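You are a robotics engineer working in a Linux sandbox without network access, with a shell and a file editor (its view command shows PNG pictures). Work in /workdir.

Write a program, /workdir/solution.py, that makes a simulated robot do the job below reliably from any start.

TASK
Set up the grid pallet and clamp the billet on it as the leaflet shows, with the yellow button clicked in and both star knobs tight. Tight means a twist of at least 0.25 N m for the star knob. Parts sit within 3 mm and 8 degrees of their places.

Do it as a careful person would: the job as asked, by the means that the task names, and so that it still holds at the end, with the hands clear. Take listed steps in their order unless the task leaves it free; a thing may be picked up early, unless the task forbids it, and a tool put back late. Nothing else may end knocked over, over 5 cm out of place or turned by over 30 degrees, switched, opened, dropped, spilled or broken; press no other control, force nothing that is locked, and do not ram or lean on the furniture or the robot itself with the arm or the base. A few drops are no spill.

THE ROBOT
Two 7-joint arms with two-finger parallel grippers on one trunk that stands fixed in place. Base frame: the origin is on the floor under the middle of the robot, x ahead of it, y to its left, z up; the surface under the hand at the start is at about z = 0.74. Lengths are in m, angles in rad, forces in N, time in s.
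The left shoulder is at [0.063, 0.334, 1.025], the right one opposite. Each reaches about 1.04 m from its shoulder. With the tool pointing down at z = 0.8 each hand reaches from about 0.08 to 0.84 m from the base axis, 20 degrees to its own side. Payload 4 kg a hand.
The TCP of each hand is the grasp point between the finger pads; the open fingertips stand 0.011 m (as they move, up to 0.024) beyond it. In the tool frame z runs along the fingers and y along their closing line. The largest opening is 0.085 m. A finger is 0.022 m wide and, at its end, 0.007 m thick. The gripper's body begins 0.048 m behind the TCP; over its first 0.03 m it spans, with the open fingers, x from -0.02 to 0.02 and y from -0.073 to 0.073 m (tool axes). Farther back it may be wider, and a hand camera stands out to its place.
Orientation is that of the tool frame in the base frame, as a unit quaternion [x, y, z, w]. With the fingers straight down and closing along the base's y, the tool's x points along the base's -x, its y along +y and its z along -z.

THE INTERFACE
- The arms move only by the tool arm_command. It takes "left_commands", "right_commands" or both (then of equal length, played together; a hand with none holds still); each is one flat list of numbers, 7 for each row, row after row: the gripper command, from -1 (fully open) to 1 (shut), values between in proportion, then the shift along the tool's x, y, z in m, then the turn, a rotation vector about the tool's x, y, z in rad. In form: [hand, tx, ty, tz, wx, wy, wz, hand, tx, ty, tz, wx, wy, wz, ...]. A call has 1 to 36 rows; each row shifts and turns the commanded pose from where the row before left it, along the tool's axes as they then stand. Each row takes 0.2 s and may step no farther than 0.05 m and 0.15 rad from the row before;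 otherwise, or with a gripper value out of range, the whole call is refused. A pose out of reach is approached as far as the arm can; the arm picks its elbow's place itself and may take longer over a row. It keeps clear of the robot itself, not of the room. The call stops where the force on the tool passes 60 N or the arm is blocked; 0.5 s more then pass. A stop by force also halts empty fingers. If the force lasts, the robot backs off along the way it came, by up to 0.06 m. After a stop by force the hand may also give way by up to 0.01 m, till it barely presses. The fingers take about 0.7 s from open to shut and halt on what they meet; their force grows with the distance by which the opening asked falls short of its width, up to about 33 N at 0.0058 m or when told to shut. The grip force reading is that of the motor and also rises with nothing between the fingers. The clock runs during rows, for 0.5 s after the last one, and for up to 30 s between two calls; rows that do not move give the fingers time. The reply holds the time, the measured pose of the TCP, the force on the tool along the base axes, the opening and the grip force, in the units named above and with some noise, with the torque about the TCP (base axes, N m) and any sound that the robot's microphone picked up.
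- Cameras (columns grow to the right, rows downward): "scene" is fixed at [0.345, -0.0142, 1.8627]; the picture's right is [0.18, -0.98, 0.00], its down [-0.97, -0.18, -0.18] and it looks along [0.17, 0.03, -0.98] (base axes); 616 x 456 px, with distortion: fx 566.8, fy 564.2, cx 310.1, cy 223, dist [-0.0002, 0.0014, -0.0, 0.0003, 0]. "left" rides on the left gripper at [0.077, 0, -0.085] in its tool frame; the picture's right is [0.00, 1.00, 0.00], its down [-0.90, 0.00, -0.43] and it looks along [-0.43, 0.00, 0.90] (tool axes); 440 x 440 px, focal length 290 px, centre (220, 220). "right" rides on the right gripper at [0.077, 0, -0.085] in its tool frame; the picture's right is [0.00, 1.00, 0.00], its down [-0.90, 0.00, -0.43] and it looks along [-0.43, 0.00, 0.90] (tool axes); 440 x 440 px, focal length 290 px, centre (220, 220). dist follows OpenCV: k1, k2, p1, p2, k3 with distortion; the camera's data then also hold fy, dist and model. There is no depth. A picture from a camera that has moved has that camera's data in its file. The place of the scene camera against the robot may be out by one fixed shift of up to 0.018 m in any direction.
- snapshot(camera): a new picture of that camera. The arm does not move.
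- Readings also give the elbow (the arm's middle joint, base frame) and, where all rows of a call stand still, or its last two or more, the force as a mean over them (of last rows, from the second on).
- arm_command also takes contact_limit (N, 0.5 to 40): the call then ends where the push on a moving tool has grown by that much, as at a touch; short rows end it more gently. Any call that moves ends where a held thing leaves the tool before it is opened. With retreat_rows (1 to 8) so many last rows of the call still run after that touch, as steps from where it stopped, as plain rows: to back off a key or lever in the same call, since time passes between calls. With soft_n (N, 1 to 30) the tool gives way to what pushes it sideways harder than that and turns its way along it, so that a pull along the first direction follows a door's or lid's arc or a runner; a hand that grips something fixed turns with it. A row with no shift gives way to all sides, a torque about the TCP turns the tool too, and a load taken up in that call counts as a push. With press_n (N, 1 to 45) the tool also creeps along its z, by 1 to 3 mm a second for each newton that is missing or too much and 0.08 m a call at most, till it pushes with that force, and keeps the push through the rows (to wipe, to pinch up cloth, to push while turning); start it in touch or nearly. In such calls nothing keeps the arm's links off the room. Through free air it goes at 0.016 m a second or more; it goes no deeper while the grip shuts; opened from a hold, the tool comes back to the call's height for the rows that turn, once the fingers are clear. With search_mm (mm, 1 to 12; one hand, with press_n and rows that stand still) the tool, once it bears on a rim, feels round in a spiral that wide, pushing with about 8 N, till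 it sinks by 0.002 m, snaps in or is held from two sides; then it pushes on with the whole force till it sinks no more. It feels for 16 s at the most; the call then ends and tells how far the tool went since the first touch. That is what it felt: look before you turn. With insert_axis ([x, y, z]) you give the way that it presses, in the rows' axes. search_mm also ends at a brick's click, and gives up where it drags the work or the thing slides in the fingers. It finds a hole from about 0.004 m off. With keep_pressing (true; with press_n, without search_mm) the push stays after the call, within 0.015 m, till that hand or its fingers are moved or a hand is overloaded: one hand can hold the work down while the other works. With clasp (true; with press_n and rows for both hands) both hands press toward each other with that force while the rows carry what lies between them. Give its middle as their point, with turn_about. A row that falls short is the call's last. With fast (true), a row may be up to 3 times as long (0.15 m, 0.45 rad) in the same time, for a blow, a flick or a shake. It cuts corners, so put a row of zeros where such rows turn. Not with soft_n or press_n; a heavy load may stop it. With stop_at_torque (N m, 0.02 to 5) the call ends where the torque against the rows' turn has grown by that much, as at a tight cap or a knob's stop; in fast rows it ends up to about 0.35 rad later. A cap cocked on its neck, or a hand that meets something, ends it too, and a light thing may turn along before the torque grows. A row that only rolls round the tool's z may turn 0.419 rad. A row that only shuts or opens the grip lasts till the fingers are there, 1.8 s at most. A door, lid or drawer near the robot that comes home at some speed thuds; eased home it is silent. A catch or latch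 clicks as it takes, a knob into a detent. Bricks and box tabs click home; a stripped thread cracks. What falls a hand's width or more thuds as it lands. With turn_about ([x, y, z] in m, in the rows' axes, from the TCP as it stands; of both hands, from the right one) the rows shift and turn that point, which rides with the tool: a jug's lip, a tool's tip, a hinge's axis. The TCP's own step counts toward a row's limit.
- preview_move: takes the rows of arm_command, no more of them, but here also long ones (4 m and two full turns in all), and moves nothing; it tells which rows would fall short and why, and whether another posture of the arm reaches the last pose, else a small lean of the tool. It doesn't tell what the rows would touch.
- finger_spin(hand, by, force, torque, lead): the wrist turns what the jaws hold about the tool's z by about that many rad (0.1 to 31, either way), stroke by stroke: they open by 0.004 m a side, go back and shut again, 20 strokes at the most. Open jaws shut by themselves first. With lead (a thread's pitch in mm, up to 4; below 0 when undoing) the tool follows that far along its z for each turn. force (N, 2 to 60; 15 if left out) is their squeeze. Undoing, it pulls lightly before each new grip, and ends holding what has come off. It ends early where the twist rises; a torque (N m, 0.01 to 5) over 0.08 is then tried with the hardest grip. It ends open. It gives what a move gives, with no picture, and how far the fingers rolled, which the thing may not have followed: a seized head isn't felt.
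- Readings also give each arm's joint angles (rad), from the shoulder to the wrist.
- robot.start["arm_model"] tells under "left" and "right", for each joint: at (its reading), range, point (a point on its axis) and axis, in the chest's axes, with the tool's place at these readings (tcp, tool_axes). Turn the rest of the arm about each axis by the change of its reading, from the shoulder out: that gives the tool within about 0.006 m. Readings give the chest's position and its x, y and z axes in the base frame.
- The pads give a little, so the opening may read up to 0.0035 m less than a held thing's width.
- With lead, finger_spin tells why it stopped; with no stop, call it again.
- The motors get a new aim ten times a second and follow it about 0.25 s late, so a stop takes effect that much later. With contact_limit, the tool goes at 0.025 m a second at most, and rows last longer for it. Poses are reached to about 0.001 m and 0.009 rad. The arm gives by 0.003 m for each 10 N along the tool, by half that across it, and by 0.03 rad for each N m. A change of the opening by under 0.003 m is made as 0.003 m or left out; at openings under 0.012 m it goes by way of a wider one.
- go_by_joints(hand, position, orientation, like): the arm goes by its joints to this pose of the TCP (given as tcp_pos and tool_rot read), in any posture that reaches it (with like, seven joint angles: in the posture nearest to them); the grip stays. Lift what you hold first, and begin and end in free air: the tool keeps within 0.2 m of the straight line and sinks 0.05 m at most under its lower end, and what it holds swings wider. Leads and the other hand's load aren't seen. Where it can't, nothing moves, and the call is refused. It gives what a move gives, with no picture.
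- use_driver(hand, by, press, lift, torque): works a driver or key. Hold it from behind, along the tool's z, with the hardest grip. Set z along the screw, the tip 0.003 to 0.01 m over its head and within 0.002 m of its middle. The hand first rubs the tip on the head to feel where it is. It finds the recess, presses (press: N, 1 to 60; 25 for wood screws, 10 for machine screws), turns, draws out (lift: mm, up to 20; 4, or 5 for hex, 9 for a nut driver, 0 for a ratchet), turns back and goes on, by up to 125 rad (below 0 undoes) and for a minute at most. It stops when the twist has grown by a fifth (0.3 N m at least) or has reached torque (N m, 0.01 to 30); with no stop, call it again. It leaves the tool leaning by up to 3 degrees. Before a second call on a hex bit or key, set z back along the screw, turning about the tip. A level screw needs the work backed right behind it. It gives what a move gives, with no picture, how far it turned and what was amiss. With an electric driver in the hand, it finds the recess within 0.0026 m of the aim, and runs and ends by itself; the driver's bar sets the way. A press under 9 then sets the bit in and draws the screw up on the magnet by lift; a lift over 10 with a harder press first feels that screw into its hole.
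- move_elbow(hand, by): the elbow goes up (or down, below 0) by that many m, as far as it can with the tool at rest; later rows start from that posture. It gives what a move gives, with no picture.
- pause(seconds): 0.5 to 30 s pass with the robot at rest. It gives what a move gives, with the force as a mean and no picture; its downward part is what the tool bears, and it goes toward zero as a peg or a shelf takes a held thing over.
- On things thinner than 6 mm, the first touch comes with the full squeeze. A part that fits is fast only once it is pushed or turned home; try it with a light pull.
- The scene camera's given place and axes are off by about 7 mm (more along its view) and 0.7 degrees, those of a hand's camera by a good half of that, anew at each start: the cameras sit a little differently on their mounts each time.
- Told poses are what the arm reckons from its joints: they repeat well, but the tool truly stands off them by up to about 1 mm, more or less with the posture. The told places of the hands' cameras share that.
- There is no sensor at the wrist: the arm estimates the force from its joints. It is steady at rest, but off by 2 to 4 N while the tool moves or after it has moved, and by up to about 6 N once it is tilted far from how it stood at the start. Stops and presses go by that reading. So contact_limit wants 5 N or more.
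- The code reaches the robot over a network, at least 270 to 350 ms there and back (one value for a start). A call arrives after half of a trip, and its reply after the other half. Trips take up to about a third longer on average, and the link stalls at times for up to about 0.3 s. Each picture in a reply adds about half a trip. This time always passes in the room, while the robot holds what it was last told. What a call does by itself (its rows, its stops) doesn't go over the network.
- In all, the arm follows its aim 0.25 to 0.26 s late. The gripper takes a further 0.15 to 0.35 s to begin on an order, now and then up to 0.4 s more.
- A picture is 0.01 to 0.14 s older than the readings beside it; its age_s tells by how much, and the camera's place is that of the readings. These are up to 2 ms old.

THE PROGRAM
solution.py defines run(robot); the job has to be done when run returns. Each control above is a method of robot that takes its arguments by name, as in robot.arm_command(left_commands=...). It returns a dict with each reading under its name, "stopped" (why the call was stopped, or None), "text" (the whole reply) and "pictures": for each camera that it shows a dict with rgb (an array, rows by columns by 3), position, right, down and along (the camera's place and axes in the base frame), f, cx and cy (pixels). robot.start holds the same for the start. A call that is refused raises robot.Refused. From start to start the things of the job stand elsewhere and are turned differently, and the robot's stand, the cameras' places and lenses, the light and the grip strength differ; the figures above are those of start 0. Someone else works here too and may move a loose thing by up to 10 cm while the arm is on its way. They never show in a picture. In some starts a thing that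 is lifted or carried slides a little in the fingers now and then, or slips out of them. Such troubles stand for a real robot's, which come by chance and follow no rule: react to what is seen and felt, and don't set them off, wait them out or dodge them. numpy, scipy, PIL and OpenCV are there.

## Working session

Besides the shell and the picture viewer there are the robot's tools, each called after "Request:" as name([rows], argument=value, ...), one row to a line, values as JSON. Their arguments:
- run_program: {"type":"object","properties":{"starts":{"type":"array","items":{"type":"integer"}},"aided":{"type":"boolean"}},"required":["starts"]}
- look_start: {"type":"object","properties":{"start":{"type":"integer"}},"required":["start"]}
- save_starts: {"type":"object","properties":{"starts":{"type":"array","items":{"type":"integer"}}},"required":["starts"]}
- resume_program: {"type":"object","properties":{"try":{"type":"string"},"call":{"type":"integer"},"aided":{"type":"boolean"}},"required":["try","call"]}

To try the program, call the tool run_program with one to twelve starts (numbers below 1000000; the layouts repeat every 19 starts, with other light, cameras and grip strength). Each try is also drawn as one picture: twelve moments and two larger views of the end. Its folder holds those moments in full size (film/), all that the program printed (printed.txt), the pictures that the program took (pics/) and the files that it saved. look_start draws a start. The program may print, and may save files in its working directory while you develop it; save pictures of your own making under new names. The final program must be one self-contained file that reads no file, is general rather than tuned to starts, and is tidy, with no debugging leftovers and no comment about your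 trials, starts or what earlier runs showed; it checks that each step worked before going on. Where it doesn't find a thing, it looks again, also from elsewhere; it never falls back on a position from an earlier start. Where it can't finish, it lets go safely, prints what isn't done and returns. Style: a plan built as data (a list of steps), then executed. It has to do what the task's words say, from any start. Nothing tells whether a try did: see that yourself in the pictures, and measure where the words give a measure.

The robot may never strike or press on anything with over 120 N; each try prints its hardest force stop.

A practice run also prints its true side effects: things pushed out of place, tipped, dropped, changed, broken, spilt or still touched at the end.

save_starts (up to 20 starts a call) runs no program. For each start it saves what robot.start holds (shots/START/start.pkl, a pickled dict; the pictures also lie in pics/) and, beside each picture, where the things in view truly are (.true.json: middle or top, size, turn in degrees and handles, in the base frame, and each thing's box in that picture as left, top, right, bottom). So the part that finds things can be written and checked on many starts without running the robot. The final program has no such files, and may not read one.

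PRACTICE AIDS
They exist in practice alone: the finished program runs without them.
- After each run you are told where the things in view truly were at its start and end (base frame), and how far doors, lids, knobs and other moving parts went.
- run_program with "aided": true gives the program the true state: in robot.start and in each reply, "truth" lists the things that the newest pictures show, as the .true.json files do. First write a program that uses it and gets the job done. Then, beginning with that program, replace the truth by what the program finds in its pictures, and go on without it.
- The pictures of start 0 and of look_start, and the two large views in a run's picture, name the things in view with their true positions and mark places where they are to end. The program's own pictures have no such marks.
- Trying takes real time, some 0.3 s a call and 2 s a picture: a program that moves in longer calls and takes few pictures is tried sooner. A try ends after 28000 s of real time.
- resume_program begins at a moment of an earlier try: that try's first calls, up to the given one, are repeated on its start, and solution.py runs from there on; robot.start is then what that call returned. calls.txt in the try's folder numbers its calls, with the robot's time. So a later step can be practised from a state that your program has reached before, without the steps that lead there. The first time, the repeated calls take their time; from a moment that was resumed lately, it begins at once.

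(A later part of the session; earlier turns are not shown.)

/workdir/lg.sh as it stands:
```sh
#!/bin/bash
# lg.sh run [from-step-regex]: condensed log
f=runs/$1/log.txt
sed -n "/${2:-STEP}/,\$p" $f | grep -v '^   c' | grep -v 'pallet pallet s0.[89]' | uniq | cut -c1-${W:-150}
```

Request:
run_program(starts=[60,79,98,43,42,28,29,32])

```text
start 60: the program ran to its end; ended at 1687 s after 579 calls; force stops 0; side effects: pf holder2 was pushed out of place; picture: runs/025_start60/film.png
truly, at the start (base frame, m): grid pallet middle [0.5, -0.064, 0.788], turned 151.0 degrees; rest pad middle [0.76, 0.147, 0.754], turned 64.0 degrees; rest pad middle [0.336, 0.371, 0.751], turned 63.0 degrees; rest pad middle [0.251, 0.306, 0.751], turned 55.0 degrees; rest pad middle [0.346, 0.324, 0.751], turned -164.0 degrees; stop pin middle [0.626, -0.403, 0.76], turned -38.0 degrees; stop pin middle [0.511, -0.234, 0.76], turned 75.0 degrees; stop pin middle [0.355, -0.292, 0.76], turned 18.0 degrees; heel post middle [0.357, 0.221, 0.764], turned -94.0 degrees; heel post middle [0.381, 0.137, 0.764], turned -112.0 degrees; aluminium billet middle [0.29, -0.035, 0.752], turned 116.0 degrees; side jaw middle [0.361, -0.527, 0.755], turned -164.0 degrees; strap clamp middle [0.754, 0.212, 0.747], turned -5.0 degrees; thick washer middle [0.605, 0.172, 0.744], turned -73.0 degrees; strap clamp middle [0.595, 0.338, 0.747], turned 65.0 degrees; thick washer middle [0.378, 0.382, 0.744], turned 172.0 degrees
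truly, at the end (base frame, m): grid pallet middle [0.5, -0.064, 0.788], turned 151.0 degrees; stop pin middle [0.567, -0.068, 0.775], turned 85.0 degrees; stop pin middle [0.511, -0.106, 0.775], turned 93.0 degrees; stop pin middle [0.458, -0.078, 0.775], turned -158.0 degrees; heel post middle [0.421, -0.021, 0.777], turned -3.0 degrees; heel post middle [0.578, -0.108, 0.778], turned 141.0 degrees; aluminium billet middle [0.29, -0.035, 0.752], turned 116.0 degrees; side jaw middle [0.525, -0.018, 0.773], turned 151.0 degrees; strap clamp middle [0.444, -0.034, 0.807], turned 150.0 degrees; strap clamp middle [0.556, -0.096, 0.807], turned -29.0 degrees; star knob middle [0.447, -0.036, 0.834], turned 64.0 degrees; star knob middle [0.552, -0.094, 0.834], turned -12.0 degrees; data button middle [0.391, -0.074, 0.767], turned -85.0 degrees; pin holder middle [0.52, -0.35, 0.751], turned -90.0 degrees
mount the rest pad on C3: the rest pad slipped out of the fingers
mount the rest pad on C3: the rest pad slipped out of the fingers

start 79: the program ran to its end; ended at 225 s after 78 calls; force stops 2, the hardest at 64 N; side effects: none; picture: runs/025_start79/film.png
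truly, at the start (base frame, m): grid pallet middle [0.5, -0.064, 0.788], turned 151.0 degrees; rest pad middle [0.76, 0.148, 0.754], turned 64.0 degrees; rest pad middle [0.336, 0.371, 0.751], turned 63.0 degrees; rest pad middle [0.251, 0.306, 0.751], turned 55.0 degrees; rest pad middle [0.346, 0.324, 0.751], turned -164.0 degrees; stop pin middle [0.626, -0.403, 0.76], turned -38.0 degrees; stop pin middle [0.511, -0.234, 0.76], turned 75.0 degrees; stop pin middle [0.355, -0.292, 0.76], turned 19.0 degrees; heel post middle [0.357, 0.221, 0.764], turned -94.0 degrees; heel post middle [0.381, 0.137, 0.764], turned -112.0 degrees; aluminium billet middle [0.29, -0.035, 0.752], turned 116.0 degrees; side jaw middle [0.362, -0.527, 0.755], turned -164.0 degrees; strap clamp middle [0.754, 0.212, 0.747], turned -5.0 degrees; thick washer middle [0.605, 0.172, 0.744], turned -73.0 degrees; strap clamp middle [0.595, 0.338, 0.747], turned 65.0 degrees; thick washer middle [0.378, 0.382, 0.744], turned 172.0 degrees
truly, at the end (base frame, m): grid pallet middle [0.5, -0.064, 0.788], turned 151.0 degrees; rest pad middle [0.866, 0.207, 0.749], turned -175.0 degrees; rest pad middle [0.336, 0.371, 0.751], turned 63.0 degrees; rest pad middle [0.251, 0.306, 0.751], turned 55.0 degrees; rest pad middle [0.346, 0.324, 0.751], turned -164.0 degrees; stop pin middle [0.626, -0.403, 0.76], turned -38.0 degrees; stop pin middle [0.511, -0.234, 0.76], turned 75.0 degrees; stop pin middle [0.355, -0.292, 0.76], turned 19.0 degrees; heel post middle [0.357, 0.221, 0.764], turned -94.0 degrees; heel post middle [0.381, 0.137, 0.764], turned -112.0 degrees; aluminium billet middle [0.29, -0.035, 0.752], turned 116.0 degrees; side jaw middle [0.362, -0.527, 0.755], turned -164.0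 degrees; strap clamp middle [0.754, 0.212, 0.747], turned -5.0 degrees; thick washer middle [0.605, 0.172, 0.744], turned -73.0 degrees; strap clamp middle [0.595, 0.338, 0.747], turned 65.0 degrees; thick washer middle [0.378, 0.382, 0.744], turned 172.0 degrees
the right hand didn't get there: it fell short
not done: mount the rest pad on C3
not done: mount the rest pad on E3
not done: mount the rest pad on C2
not done: mount the rest pad on E2
not done: mount the stop pin on B2
not done: mount the stop pin on C4
not done: mount the stop pin on E4
not done: mount the heel post on A3
not done: mount the heel post on G3
not done: mount the button on G5
not done: click the button on G5
not done: inspect the pallet on the table
not done: mount the billet on the pads
not done: mount the side jaw on C1 and E1
not done: inspect the billet on the pads
not done: mount the strap clamp on B3
not done: mount the strap clamp on F3
not done: mount the washer on B3
not done: mount the washer on F3
not done: mount the star knob on B3
not done: mount the star knob on F3
not done: tighten the star knob on B3
not done: tighten the star knob on F3

start 98: the program ran to its end; ended at 1600 s after 591 calls; force stops 3, the hardest at 69 N; side effects: none; picture: runs/025_start98/film.png
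truly, at the start (base frame, m): grid pallet middle [0.5, -0.064, 0.788], turned 151.0 degrees; rest pad middle [0.76, 0.147, 0.754], turned 64.0 degrees; rest pad middle [0.336, 0.371, 0.751], turned 63.0 degrees; rest pad middle [0.251, 0.306, 0.751], turned 55.0 degrees; rest pad middle [0.346, 0.324, 0.751], turned -164.0 degrees; stop pin middle [0.626, -0.403, 0.76], turned -38.0 degrees; stop pin middle [0.511, -0.234, 0.76], turned 75.0 degrees; stop pin middle [0.355, -0.292, 0.76], turned 18.0 degrees; heel post middle [0.357, 0.221, 0.764], turned -94.0 degrees; heel post middle [0.381, 0.137, 0.764], turned -112.0 degrees; aluminium billet middle [0.29, -0.035, 0.752], turned 116.0 degrees; side jaw middle [0.361, -0.527, 0.755], turned -164.0 degrees; strap clamp middle [0.754, 0.212, 0.747], turned -5.0 degrees; thick washer middle [0.605, 0.172, 0.744], turned -73.0 degrees; strap clamp middle [0.595, 0.338, 0.747], turned 65.0 degrees; thick washer middle [0.378, 0.382, 0.744], turned 172.0 degrees
truly, at the end (base frame, m): grid pallet middle [0.5, -0.064, 0.788], turned 151.0 degrees; stop pin middle [0.567, -0.068, 0.775], turned 106.0 degrees; stop pin middle [0.51, -0.107, 0.775], turned 125.0 degrees; stop pin middle [0.458, -0.078, 0.775], turned -152.0 degrees; heel post middle [0.42, -0.022, 0.777], turned 21.0 degrees; heel post middle [0.578, -0.109, 0.777], turned 168.0 degrees; aluminium billet middle [0.503, -0.06, 0.789], turned 151.0 degrees; side jaw middle [0.526, -0.019, 0.773], turned 151.0 degrees; strap clamp middle [0.443, -0.034, 0.808], turned 150.0 degrees; thick washer middle [0.551, -0.095, 0.819], turned 179.0 degrees; strap clamp middle [0.555, -0.098, 0.808], turned -30.0 degrees; thick washer middle [0.447, -0.036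, 0.819], turned -178.0 degrees; star knob middle [0.447, -0.036, 0.835], turned 125.0 degrees; star knob middle [0.551, -0.095, 0.835], turned -4.0 degrees; data button middle [0.391, -0.074, 0.767], turned -108.0 degrees; jaw holder middle [0.37, -0.414, 0.751], turned -65.0 degrees

start 43: the program ran to its end; ended at 1446 s after 507 calls; force stops 0; side effects: none; picture: runs/025_start43/film.png
truly, at the start (base frame, m): grid pallet middle [0.463, -0.078, 0.788], turned 95.0 degrees; rest pad middle [0.605, 0.048, 0.751], turned 153.0 degrees; rest pad middle [0.241, 0.107, 0.751], turned 83.0 degrees; rest pad middle [0.367, 0.219, 0.751], turned 6.0 degrees; rest pad middle [0.357, 0.164, 0.751], turned 164.0 degrees; stop pin middle [0.266, -0.266, 0.76], turned -122.0 degrees; stop pin middle [0.279, -0.307, 0.76], turned 171.0 degrees; stop pin middle [0.359, -0.524, 0.76], turned -34.0 degrees; heel post middle [0.37, 0.317, 0.764], turned 35.0 degrees; heel post middle [0.631, 0.092, 0.749], turned -171.0 degrees; aluminium billet middle [0.298, -0.035, 0.752], turned -1.0 degrees; side jaw middle [0.323, -0.403, 0.759], turned -98.0 degrees; strap clamp middle [0.395, 0.1, 0.747], turned -136.0 degrees; thick washer middle [0.268, 0.149, 0.744], turned 123.0 degrees; strap clamp middle [0.641, 0.143, 0.747], turned 10.0 degrees; thick washer middle [0.32, 0.049, 0.744], turned 45.0 degrees
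truly, at the end (base frame, m): grid pallet middle [0.463, -0.078, 0.788], turned 95.0 degrees; stop pin middle [0.434, -0.111, 0.775], turned 24.0 degrees; stop pin middle [0.429, -0.052, 0.775], turned -42.0 degrees; stop pin middle [0.497, -0.136, 0.775], turned -28.0 degrees; heel post middle [0.469, -0.168, 0.777], turned 31.0 degrees; heel post middle [0.454, 0.011, 0.777], turned -157.0 degrees; aluminium billet middle [0.469, -0.079, 0.789], turned -84.0 degrees; side jaw middle [0.514, -0.074, 0.773], turned 95.0 degrees; strap clamp middle [0.468, -0.141, 0.808], turned -84.0 degrees; thick washer middle [0.456, -0.019, 0.819], turned 139.0 degrees; strap clamp middle [0.456, -0.014, 0.808], turned 95.0 degrees; thick washer middle [0.466, -0.139, 0.819], turned 71.0 degrees; star knob middle [0.456, -0.019, 0.835], turned 178.0 degrees; star knob middle [0.467, -0.138, 0.835], turned 117.0 degrees; data button middle [0.394, 0.006, 0.767], turned 76.0 degrees; pin holder middle [0.52, -0.4, 0.751], turned -90.0 degrees

start 42: the program ran to its end; ended at 1536 s after 546 calls; force stops 0; side effects: none; picture: runs/025_start42/film.png
truly, at the start (base frame, m): grid pallet middle [0.663, -0.22, 0.788], turned 114.0 degrees; rest pad middle [0.61, 0.001, 0.751], turned 138.0 degrees; rest pad middle [0.584, 0.269, 0.751], turned -102.0 degrees; rest pad middle [0.503, -0.136, 0.751], turned 145.0 degrees; rest pad middle [0.577, 0.132, 0.751], turned 154.0 degrees; stop pin middle [0.548, -0.573, 0.76], turned -68.0 degrees; stop pin middle [0.691, -0.573, 0.76], turned 108.0 degrees; stop pin middle [0.432, -0.38, 0.76], turned 67.0 degrees; heel post middle [0.736, 0.217, 0.764], turned 33.0 degrees; heel post middle [0.41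, -0.063, 0.764], turned 61.0 degrees; aluminium billet middle [0.478, -0.297, 0.752], turned 83.0 degrees; side jaw middle [0.595, -0.466, 0.756], turned 92.0 degrees; strap clamp middle [0.47, -0.017, 0.747], turned 175.0 degrees; thick washer middle [0.46, 0.047, 0.744], turned -103.0 degrees; strap clamp middle [0.403, -0.205, 0.747], turned 73.0 degrees; thick washer middle [0.725, -0.045, 0.744], turned -42.0 degrees
truly, at the end (base frame, m): grid pallet middle [0.663, -0.22, 0.788], turned 114.0 degrees; rest pad middle [0.676, -0.181, 0.765], turned -179.0 degrees; rest pad middle [0.649, -0.194, 0.765], turned 80.0 degrees; stop pin middle [0.713, -0.264, 0.775], turned 31.0 degrees; stop pin middle [0.621, -0.206, 0.775], turned 148.0 degrees; stop pin middle [0.646, -0.261, 0.775], turned 96.0 degrees; heel post middle [0.625, -0.138, 0.778], turned -2.0 degrees; aluminium billet middle [0.668, -0.22, 0.789], turned -66.0 degrees; side jaw middle [0.71, -0.199, 0.773], turned 114.0 degrees; strap clamp middle [0.688, -0.279, 0.808], turned -66.0 degrees; strap clamp middle [0.635, -0.162, 0.808], turned 114.0 degrees; thick washer middle [0.637, -0.167, 0.819], turned -49.0 degrees; star knob middle [0.637, -0.166, 0.835], turned -176.0 degrees; star knob middle [0.686, -0.275, 0.835], turned 70.0 degrees; data button middle [0.57, -0.163, 0.767], turned -160.0 degrees; jaw holder middle [0.527, -0.488, 0.751], turned -105.0 degrees
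mount the stop pin on C4: the stop pin slipped out of the fingers
mount the side jaw on C1 and E1: the side jaw lies otherwise than it seemed

start 28: the program ran to its end; ended at 1398 s after 477 calls; force stops 0; side effects: none; picture: runs/025_start28/film.png
truly, at the start (base frame, m): grid pallet middle [0.624, -0.157, 0.788], turned -94.0 degrees; rest pad middle [0.394, -0.057, 0.751], turned 174.0 degrees; rest pad middle [0.387, 0.113, 0.751], turned 158.0 degrees; rest pad middle [0.621, 0.214, 0.751], turned 41.0 degrees; rest pad middle [0.75, -0.222, 0.751], turned 111.0 degrees; stop pin middle [0.404, -0.301, 0.76], turned -112.0 degrees; stop pin middle [0.535, -0.482, 0.76], turned -23.0 degrees; stop pin middle [0.533, -0.526, 0.76], turned -95.0 degrees; heel post middle [0.439, 0.074, 0.764], turned -126.0 degrees; heel post middle [0.393, -0.02, 0.764], turned -13.0 degrees; aluminium billet middle [0.477, -0.182, 0.752], turned -85.0 degrees; side jaw middle [0.605, -0.301, 0.755], turned 2.0 degrees; strap clamp middle [0.423, 0.189, 0.747], turned -92.0 degrees; thick washer middle [0.533, -0.001, 0.744], turned 66.0 degrees; strap clamp middle [0.487, 0.072, 0.747], turned 90.0 degrees; thick washer middle [0.665, 0.23, 0.744], turned 17.0 degrees
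truly, at the end (base frame, m): grid pallet middle [0.624, -0.157, 0.788], turned -94.0 degrees; stop pin middle [0.654, -0.19, 0.775], turned 172.0 degrees; stop pin middle [0.6, -0.095, 0.775], turned -26.0 degrees; stop pin middle [0.658, -0.13, 0.775], turned -107.0 degrees; aluminium billet middle [0.619, -0.156, 0.789], turned 86.0 degrees; side jaw middle [0.572, -0.154, 0.773], turned -94.0 degrees; strap clamp middle [0.629, -0.095, 0.808], turned 86.0 degrees; strap clamp middle [0.62, -0.222, 0.808], turned -93.0 degrees; thick washer middle [0.62, -0.217, 0.819], turned -95.0 degrees; star knob middle [0.621, -0.217, 0.835], turned 57.0 degrees; star knob middle [0.629, -0.098, 0.835], turned -84.0 degrees; data button middle [0.679, -0.251, 0.768], turned -155.0 degrees; jaw holder middle [0.48, -0.48, 0.751], turned -90.0 degrees; pin holder middle [0.67, -0.45, 0.751], turned -90.0 degrees

start 29: the program ran to its end; ended at 1476 s after 508 calls; force stops 0; side effects: none; picture: runs/025_start29/film.png
truly, at the start (base frame, m): grid pallet middle [0.507, -0.07, 0.788], turned -94.0 degrees; rest pad middle [0.31, 0.157, 0.751], turned 117.0 degrees; rest pad middle [0.362, 0.108, 0.751], turned 88.0 degrees; rest pad middle [0.388, 0.321, 0.751], turned -99.0 degrees; rest pad middle [0.414, 0.245, 0.751], turned 161.0 degrees; stop pin middle [0.658, -0.287, 0.76], turned -45.0 degrees; stop pin middle [0.435, -0.327, 0.76], turned -105.0 degrees; stop pin middle [0.619, -0.442, 0.76], turned -170.0 degrees; heel post middle [0.571, 0.348, 0.764], turned -36.0 degrees; heel post middle [0.654, 0.258, 0.764], turned -101.0 degrees; aluminium billet middle [0.336, -0.014, 0.752], turned 141.0 degrees; side jaw middle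 [0.388, -0.25, 0.755], turned -177.0 degrees; strap clamp middle [0.607, 0.079, 0.747], turned -177.0 degrees; thick washer middle [0.463, 0.085, 0.744], turned 12.0 degrees; strap clamp middle [0.424, 0.188, 0.747], turned 154.0 degrees; thick washer middle [0.456, 0.366, 0.744], turned -83.0 degrees
truly, at the end (base frame, m): grid pallet middle [0.507, -0.07, 0.788], turned -94.0 degrees; stop pin middle [0.541, -0.043, 0.775], turned -1.0 degrees; stop pin middle [0.536, -0.102, 0.775], turned -108.0 degrees; stop pin middle [0.483, -0.009, 0.775], turned 118.0 degrees; heel post middle [0.502, -0.16, 0.777], turned 150.0 degrees; heel post middle [0.514, 0.02, 0.778], turned -37.0 degrees; aluminium billet middle [0.501, -0.07, 0.789], turned 86.0 degrees; side jaw middle [0.455, -0.067, 0.773], turned -94.0 degrees; strap clamp middle [0.504, -0.133, 0.808], turned -94.0 degrees; thick washer middle [0.512, -0.01, 0.819], turned 46.0 degrees; strap clamp middle [0.512, -0.007, 0.808], turned 86.0 degrees; thick washer middle [0.504, -0.129, 0.819], turned -18.0 degrees; star knob middle [0.504, -0.13, 0.835], turned -9.0 degrees; star knob middle [0.512, -0.01, 0.835], turned -23.0 degrees; data button middle [0.561, -0.164, 0.767], turned -62.0 degrees; jaw holder middle [0.38, -0.33, 0.751], turned -90.0 degrees
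mount the rest pad on E3: the rest pad isn't where it was
mount the rest pad on E2: the rest pad lies otherwise than it seemed

start 32: the program ran to its end; ended at 1403 s after 497 calls; force stops 0; side effects: none; picture: runs/025_start32/film.png
truly, at the start (base frame, m): grid pallet middle [0.561, -0.052, 0.788], turned -95.0 degrees; rest pad middle [0.684, 0.072, 0.751], turned -32.0 degrees; rest pad middle [0.558, 0.272, 0.751], turned -178.0 degrees; rest pad middle [0.361, 0.04, 0.751], turned -135.0 degrees; rest pad middle [0.566, 0.107, 0.751], turned 38.0 degrees; stop pin middle [0.587, -0.23, 0.76], turned 162.0 degrees; stop pin middle [0.708, -0.458, 0.76], turned 178.0 degrees; stop pin middle [0.722, -0.3, 0.76], turned -77.0 degrees; heel post middle [0.675, 0.183, 0.764], turned 94.0 degrees; heel post middle [0.559, 0.231, 0.764], turned 167.0 degrees; aluminium billet middle [0.404, -0.238, 0.752], turned -152.0 degrees; side jaw middle [0.475, -0.438, 0.755], turned -111.0 degrees; strap clamp middle [0.384, 0.173, 0.747], turned 62.0 degrees; thick washer middle [0.711, 0.114, 0.744], turned 79.0 degrees; strap clamp middle [0.5, 0.283, 0.747], turned 96.0 degrees; thick washer middle [0.621, 0.299, 0.744], turned 113.0 degrees
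truly, at the end (base frame, m): grid pallet middle [0.561, -0.053, 0.788], turned -95.0 degrees; stop pin middle [0.59, -0.086, 0.775], turned 137.0 degrees; stop pin middle [0.595, -0.025, 0.775], turned 123.0 degrees; stop pin middle [0.538, 0.01, 0.775], turned -61.0 degrees; heel post middle [0.555, -0.142, 0.777], turned 6.0 degrees; aluminium billet middle [0.556, -0.052, 0.789], turned 85.0 degrees; side jaw middle [0.509, -0.048, 0.773], turned -95.0 degrees; strap clamp middle [0.556, -0.116, 0.808], turned -96.0 degrees; thick washer middle [0.558, -0.112, 0.819], turned -17.0 degrees; strap clamp middle [0.569, 0.011, 0.808], turned 85.0 degrees; thick washer middle [0.569, 0.008, 0.819], turned -32.0 degrees; star knob middle [0.568, 0.007, 0.835], turned -64.0 degrees; data button middle [0.615, -0.147, 0.767], turned -74.0 degrees; jaw holder middle [0.41, -0.365, 0.751], turned -77.0 degrees; pin holder middle [0.62, -0.35, 0.751], turned -90.0 degrees; control desk middle [0.46, -0.92, 0.779], turned -96.0 degrees
```

```bash
cd /workdir; for s in 60 79 98; do echo "=== $s"; sed -n '1,/STEP 0/p' runs/025_start$s/log.txt | grep -v '^   c' | grep -vE "stop pin|heel post|washer|strap|knob" | cut -c1-170; done; W=200 ./lg.sh 025_start60 'STEP 12' | head -14
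```

```text
=== 60
fingers left [ 0.902 -0.023  2.784  0.624  4.951  0.012]
calibrated left [ 0.632  0.016  2.769  1.073  6.965 -0.729] [499.548 -65.55  764.749]
fingers right [-1.956  3.196  8.963  0.536 -0.485 -1.281]
calibrated right [-2.096  3.297  8.937  3.358  0.912 -1.045] [498.268 -65.24  764.598]
   pallet [ 0.499 -0.064  0.787] tilt 0 yaw 151 s0.83
   leaflet [ 0.752 -0.054  0.883] tilt 0 yaw -4 s0.92
   big rack [ 0.519 -0.35   0.751] tilt 0 yaw 90 s0.95
   big rack [0.52 0.19 0.75] tilt 0 yaw 90 s0.93
   small rack [ 0.293 -0.035  0.756] tilt 6 yaw 116 s0.71
   billet [ 0.37  -0.412  0.752] tilt 0 yaw 115 s0.65
   side jaw [ 0.361 -0.527  0.755] tilt 78 yaw -164 s0.78
   button [ 0.373 -0.229  0.75 ] tilt 90 yaw 40 s0.71
   rest pad [0.252 0.306 0.751] tilt 0 yaw -0 s0.78
   rest pad [0.347 0.324 0.751] tilt 0 yaw 0 s0.78
   rest pad [0.337 0.371 0.752] tilt 0 yaw -1 s0.76
   rest pad [0.761 0.147 0.755] tilt 180 yaw 180 s0.62
STEP 0 mount the rest pad on C3 call 38 real 232
=== 79
fingers left [ 0.331 -3.143  1.383  0.761  0.918  0.674]
calibrated left [ 0.319 -3.372  1.472 -1.546  0.925  0.459] [498.418 -63.096 764.391]
fingers right [ 1.281  0.076  0.446 -0.669 -0.493 -8.866]
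calibrated right [ 1.62  -0.041  0.619 -0.614 -3.935 -9.286] [499.678 -66.032 764.652]
   pallet [ 0.5   -0.065  0.787] tilt 0 yaw 151 s0.62
   big rack [ 0.521 -0.351  0.75 ] tilt 0 yaw 90 s0.90
   big rack [0.519 0.192 0.75 ] tilt 0 yaw 90 s0.86
   small rack [ 0.371 -0.414  0.75 ] tilt 0 yaw 115 s0.89
   billet [ 0.291 -0.036  0.752] tilt 0 yaw 117 s0.75
   side jaw [ 0.362 -0.528  0.753] tilt 78 yaw -164 s0.74
   button [ 0.374 -0.229  0.749] tilt 90 yaw -144 s0.67
   rest pad [0.25  0.307 0.751] tilt 0 yaw 1 s0.72
   rest pad [0.345 0.325 0.751] tilt 0 yaw 0 s0.72
   rest pad [0.335 0.372 0.751] tilt 0 yaw -1 s0.69
closer leaflet [ 0.214 -0.626  0.84 ] lacking 1 [15, 16, 17]
closer leaflet [ 0.884 -0.162  0.84 ] lacking 1 [18, 19]
closer rest pad [0.8   0.078 0.755] lacking 1 [20, 21]
closer rest pad [ 0.922 -0.122  0.755] lacking 1 []
END real 403
=== 98
fingers left [ 1.54  -1.317 -7.258 -3.474 -2.181  4.645]
calibrated left [  1.384  -2.081  -6.99  -10.506  -1.01    4.41 ] [498.028 -67.049 765.356]
fingers right [-3.436 -5.764 -3.844  6.751  9.116 -1.902]
calibrated right [-3.64  -5.957 -3.818  3.876 10.38  -2.789] [499.477 -64.981 764.707]
   pallet [ 0.5   -0.064  0.787] tilt 0 yaw 151 s0.74
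   big rack [ 0.52  -0.349  0.751] tilt 0 yaw 90 s0.95
   big rack [0.519 0.189 0.75 ] tilt 0 yaw 90 s0.83
   small rack [ 0.371 -0.413  0.751] tilt 0 yaw 115 s0.91
   billet [ 0.29  -0.035  0.752] tilt 0 yaw 117 s0.73
   side jaw [ 0.362 -0.526  0.754] tilt 78 yaw -164 s0.76
   button [ 0.374 -0.229  0.75 ] tilt 90 yaw -169 s0.63
   rest pad [0.25  0.305 0.751] tilt 0 yaw 0 s0.75
   rest pad [0.345 0.323 0.75 ] tilt 0 yaw 1 s0.72
   rest pad [0.335 0.371 0.752] tilt 0 yaw -0 s0.64
closer leaflet [ 0.886 -0.158  0.84 ] lacking 1 [15, 16, 17]
closer rest pad [0.8   0.074 0.755] lacking 1 [18, 19]
closer rest pad [ 0.918 -0.124  0.755] lacking 1 []
closer rest pad [0.76  0.154 0.755] lacking 1 [20, 21, 22]
STEP 0 mount the rest pad on C3 call 68 real 343
STEP 12 mount the billet on the pads call 356 real 1074
HOP c356 billet the pads right last cost 3.5 from [ 0.37  -0.412  0.752] [-65. -10.  -0.] to [ 0.503 -0.059  0.776] [-29. -10.   0.] w58
 fit#94 sight billet s0.61 d [-0.6  0.1  1.5] r [-0.4  0.1 -0.2]
 fit#95 held first billet s0.43 d [0.6 0.1 1. ] r [-0.1 -0.8 -0.3]
 fit#96 held billet s0.63 d [ 1.6 -0.4  2.7] r [0.2 1.7 0.2]
 fit#98 held billet s0.65 d [ 0.1 -0.  -0.1] r [0.2 0.1 0. ]
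seated at [ 0.526  0.451 -0.091]
 fit#101 placed e62 billet s0.64 d [-0.9  0.8  1.5] r [0.  0.  0.3]
STEP 13 mount the side jaw on C1 and E1 call 379 real 1119
HOP c379 side jaw C1 and E1 right last cost 7.3 from [ 0.361 -0.527  0.755] [-74. -48.   0.] to [ 0.527 -0.012  0.765] [-119.   30.    0.] w84
 fit#102 sight side jaw s0.84 d [-0.1  0.6  0.6] r [0.3 0.1 0.1]
 fit#103 held side jaw s0.85 d [ 0.6  0.  -0.4] r [-0.  -0.4  0.1]
 fit#105 held side jaw s0.82 d [ 0.2 -0.  -0. ] r [-0.1  0.3  0. ]
seated at [ 0.126 -0.575  1.233]
```

```bash
cd /workdir; tail -42 runs/025_start79/log.txt | cut -c1-300; echo; grep -n -B6 -A3 -E "passed|blocked|60 N" runs/025_start98/log.txt | cut -c1-300 | head -60
```

```text
   c travel 39 2.093 0.000
   c50 t156 r n21  err [ 0.4  0.6 -0. ] [-1 -1  0] F [ 0. -0.  0.] w85.2 q [ 2.6 -0.8 -2.1  0.5 -0.2  1.4 -0.7] 
   c elbow [ 2.693 -0.721 -2.484  0.532  0.161  1.435 -0.838]
   c travel 11 0.577 0.000
   c53 t162 r n7  err [ 0.1 -0.4  0.6] [2 5 0] F [-0. -1.  2.] w85.2 q [ 3.  -0.3 -2.7  1.2 -0.2  0.9  0.1] 
   c elbow [ 2.969 -0.307 -2.662  1.171 -0.201  0.901  0.087]
   c travel 11 0.705 0.000
   c56 t166 r n7  err [ -4.4 -45.8   0.7] [  0   2 246] F [ 1. -0.  2.] w85.2 q [ 3.1 -0.7 -1.7  1.  -1.5  1.5  1. ] right hand out of reach, approached as far as the arm can: row 4 (row 4: joint 1 at its end (1 is at the shoulder); short by 0.023 m and 0.122 rad)
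closer leaflet [ 0.884 -0.162  0.84 ] lacking 1 [18, 19]
   c elbow [ 3.063 -0.705 -1.723  0.956 -1.463  1.539  1.007]
   c travel 29 1.450 0.000
   c58 t172 r n16  err [-0.6  1.5 -2.4] [ 1 -2 -1] F [-0. -0.  0.] w85.2 q [ 1.7 -1.  -1.2  1.7 -1.   1.7  0.8] 
   c travel 35 1.790 0.000
   c59 t177 l n19  err [-1.9 -6.3  6.5] [-11 -11 -10] F [-7.  1.  9.] w84.8 q [ 0.5  1.2  0.1  0.6  0.3  1.1 -1.1] 
   c60 t178 l n1  err [-1.4 -6.7  6.1] [-12 -15 -14] F [-10.  -4.  13.] w84.3 q [ 0.5  1.2  0.1  0.7  0.3  1.1 -1.1] 
   c travel 15 0.753 0.000
   c61 t181 l n9  err [  1.6  12.5 -10.9] [19 20 22] F [ 0.  0. -0.] w85.2 q [ 0.2  1.  -0.3  1.   0.4  0.8 -0.2] 
   c62 t182 l n2  err [ 0.3  0.2 -0.1] [ 7  7 -3] F [ 1. -0.  1.] w85.2 q [ 0.2  1.  -0.3  1.   0.4  0.7 -0.2] 
   c travel 15 0.794 0.000
   c64 t186 l n9  err [ 0.  -0.4 -0.7] [3 2 1] F [-0.  1.  1.] w85.2 q [-0.   1.3 -0.7  0.6  0.4  1.2  0.9] 
closer rest pad [0.8   0.078 0.755] lacking 1 [20, 21]
   c elbow [ 0.101  1.199 -0.239  0.606 -0.129  1.143  1.079]
   c travel 33 1.652 0.000
   c67 t194 l n18  err [ 0.7 -0.9  2.7] [ 0  0 -1] F [1. 0. 0.] w85.2 q [-0.3  0.2  0.4  1.6 -0.1  1.2  0.3] 
   c elbow [ 1.848 -0.293 -2.279  1.656 -0.229  1.196  0.012]
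   c travel 33 1.650 0.000
   c69 t203 r n18  err [-37.8 -24.7  30.6] [-47  18 -75] F [-6.  4.  6.] w83.1 q [ 2.9 -1.1 -2.3  1.  -0.8  0.8 -0. ] stops so far: 1, the hardest at 60 N | row 17 (right hand): the force on the tool passed its limit at 60 N (the readings are from after the stop)
   c elbow [ 3.002 -1.012 -2.566  0.972 -0.421  0.73  -0.211]
   c travel 7 0.350 0.000
   c71 t208 r n5  err [-25.1 -30.1  30.6] [-59  13 -11] F [-2.  3.  4.] w84.0 q [ 3.  -1.  -2.4  1.  -0.9  0.8  0.4] stops so far: 2, the hardest at 64 N | row 4 (right hand): the force on the tool passed its limit at 64 N (the readings are from after the stop)
   c elbow [ 3.047 -1.038 -2.409  1.005 -0.937  0.78   0.445]
   c travel 7 0.350 0.000
   c73 t211 r n5  err [-20.7 -28.9  32.5] [-55   6  84] F [-41. -13.  31.] w86.0 q [ 3.  -1.3 -1.7  0.9 -1.8  1.3  0.9] right hand out of reach, approached as far as the arm can: row 3 (row 3: joint 1 at its end (1 is at the shoulder); short by 0.019 m and 0.105 rad) | stops so far: 2, the hardest a
closer rest pad [ 0.922 -0.122  0.755] lacking 1 []
   c elbow [ 3.047 -1.323 -1.696  0.923 -1.789  1.271  0.895]
   c travel 33 1.650 0.000
   c75 t218 r n18  err [ 24.6  -4.8 -35.4] [36 13 31] F [ 0. -0. -0.] w85.2 q [ 1.8 -1.1 -1.3  1.6 -1.1  1.7  0.8] stops so far: 2, the hardest at 64 N
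   c76 t219 r n1 {'contact_limit': 20} err [ 0.  -0.1  0.1] [0 0 0] F [ 0. -0. -0.] w85.2 q [ 1.8 -1.1 -1.3  1.6 -1.1  1.7  0.8] stops so far: 2, the hardest at 64 N
   c elbow [ 2.047 -0.379 -2.492  1.613 -0.202  1.161 -0.033]
   c travel 5 0.250 0.000
   c78 t224 r n4  err [ 0.4  0.4 -0.1] [ 2 -1 -7] F [ 1.  0. -0.] w85.2 q [ 2.  -0.3 -2.5  1.6 -0.2  1.2 -0.1] stops so far: 2, the hardest at 64 N
END real 403

84-   c travel 15 0.803 0.000
85-   c54 t143 l n9  err [-0.   0.2 -1. ] [-1  2  2] F [ 1. -2. -1.] w85.3 q [ 0.1  1.2 -0.4  0.6  0.1  1.1  1. ] 
86-closer rest pad [0.8   0.074 0.755] lacking 1 [18, 19]
87-   c travel 33 1.653 0.000
88-   c56 t149 l n18  err [ 0.1 -0.1  0.5] [-1 -6 -1] F [ 0. -2. -1.] w85.3 q [-0.5  0.2  0.1  1.6 -0.1  1.2  0.2] 
89-   c travel 33 1.650 0.000
90:   c57 t154 r n18  err [-30.3 -24.   28.3] [-36  -7 -73] F [-7.  5.  4.] w82.1 q [ 0.1  1.   0.   1.   0.3  0.7 -0.6] stops so far: 1, the hardest at 61 N | row 17 (right hand): the force on the tool passed its limit at 61 N (the readings are from after the stop)
91-   c travel 7 0.350 0.000
92:   c58 t155 r n5  err [-18.7 -28.   27.9] [-36  -1  -5] F [-10.  -2.   4.] w84.0 q [ 0.3  1.  -0.2  1.   0.2  0.6 -0.2] stops so far: 2, the hardest at 69 N | row 4 (right hand): the force on the tool passed its limit at 69 N (the readings are from after the stop)
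93-   c travel 7 0.350 0.000
94:   c59 t157 r n5  err [-10.  -12.   17.9] [  8 -11   0] F [-9. -5.  6.] w87.2 q [ 0.5  1.1 -0.5  0.9  0.2  0.7  0.4] stops so far: 3, the hardest at 69 N | row 5 (right hand): the force on the tool passed its limit at 60 N (the readings are from after the stop)
95-closer rest pad [ 0.918 -0.124  0.755] lacking 1 []
96-   c elbow [ 0.463  1.035 -0.344  0.878  0.047  0.7    0.457]
97-   c travel 33 1.650 0.000
--
230-   c156 t341 l n8  err [ 0.5 -0.6  0.6] [-3 -5 -7] F [ 2. -1.  1.] w84.8 q [-0.   0.5 -0.4  1.3  0.4  1.  -0.4] stops so far: 3, the hardest at 69 N
231-   c travel 13 0.650 0.000
232-   c158 t344 l n8  err [ 1.8  0.  -0.1] [-3 -5 -7] F [ 2. -2. -1.] w84.8 q [-0.5  0.5 -0.5  1.3  0.2  0.9  0. ] stops so far: 3, the hardest at 69 N
233-   c elbow [-0.347  0.463 -0.255  1.347  0.065  0.925  0.119]
234-   c travel 19 1.080 0.000
235-   c161 t354 l n11  err [ 4.   9.6 37.3] [-42 -74 -17] F [-34.  21.  24.] w83.7 q [ 0.3  1.1  0.2  0.7  0.2  1.1 -1.1] stops so far: 3, the hardest at 69 N
236:   c162 t356 l n4  err [  5.4 -18.7  47.7] [-40 -55 -31] F [-5. -2. 11.] w85.3 q [ 0.4  1.1  0.2  0.6  0.2  1.2 -1.1] stops so far: 4, the hardest at 69 N | row 4 (left hand): the arm was blocked (hand on something outside)
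237-   c travel 15 0.769 0.000
238-   c163 t359 l n9  err [-5.2 10.1 -7.1] [35 39 31] F [ 1. -1. -0.] w84.8 q [ 0.1  1.  -0.1  1.   0.2  0.8 -0.1] stops so far: 4, the hardest at 69 N
239-   c164 t360 l n2  err [ 0.4 -0.3  0. ] [0 8 0] F [ 2. -2. -1.] w84.8 q [ 0.1  1.  -0.2  1.   0.2  0.8 -0.1] stops so far: 4, the hardest at 69 N
```

```bash
cd /workdir; ls; wc -l src/*.py; ls runs | tail -20
```

```text
base.py
build.py
cal.py
cal0.npy
cal0.py
data.py
dbg.py
dbg2.py
det.py
dev.py
devhooks.py
dims.py
e1.py
e2.py
e3.py
e4.py
ed.py
ev.py
fd.py
fg.py
fg2.py
fv.py
k0.py
kin.py
lf.py
lg.sh
lint.py
m0.py
mc.py
mcd.py
mounts.pkl
off.py
pics
pl.py
reg.py
runs
sheet.py
shots
solution.py
src
src_old1
src_old2
src_old3
src_old4
start0
t1.py
t10.py
t11.py
t2.py
t3.py
t4.py
t5.py
t6.py
t7.py
t8.py
t9.py
tri.py
v
  105 src/a_geom.py
  102 src/b_shapes.py
   48 src/b_shapes2.py
  225 src/c_view.py
   31 src/c_view2.py
  255 src/c_view3.py
  121 src/d_reach.py
  166 src/d_route.py
  225 src/e_arm.py
  626 src/f_job.py
 1904 total
023_start16
023_start17
023_start18
023_start2
024_start24
024_start25
024_start26
024_start27
024_start30
024_start34
024_start39
024_start41
025_start28
025_start29
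025_start32
025_start42
025_start43
025_start60
025_start79
025_start98
```

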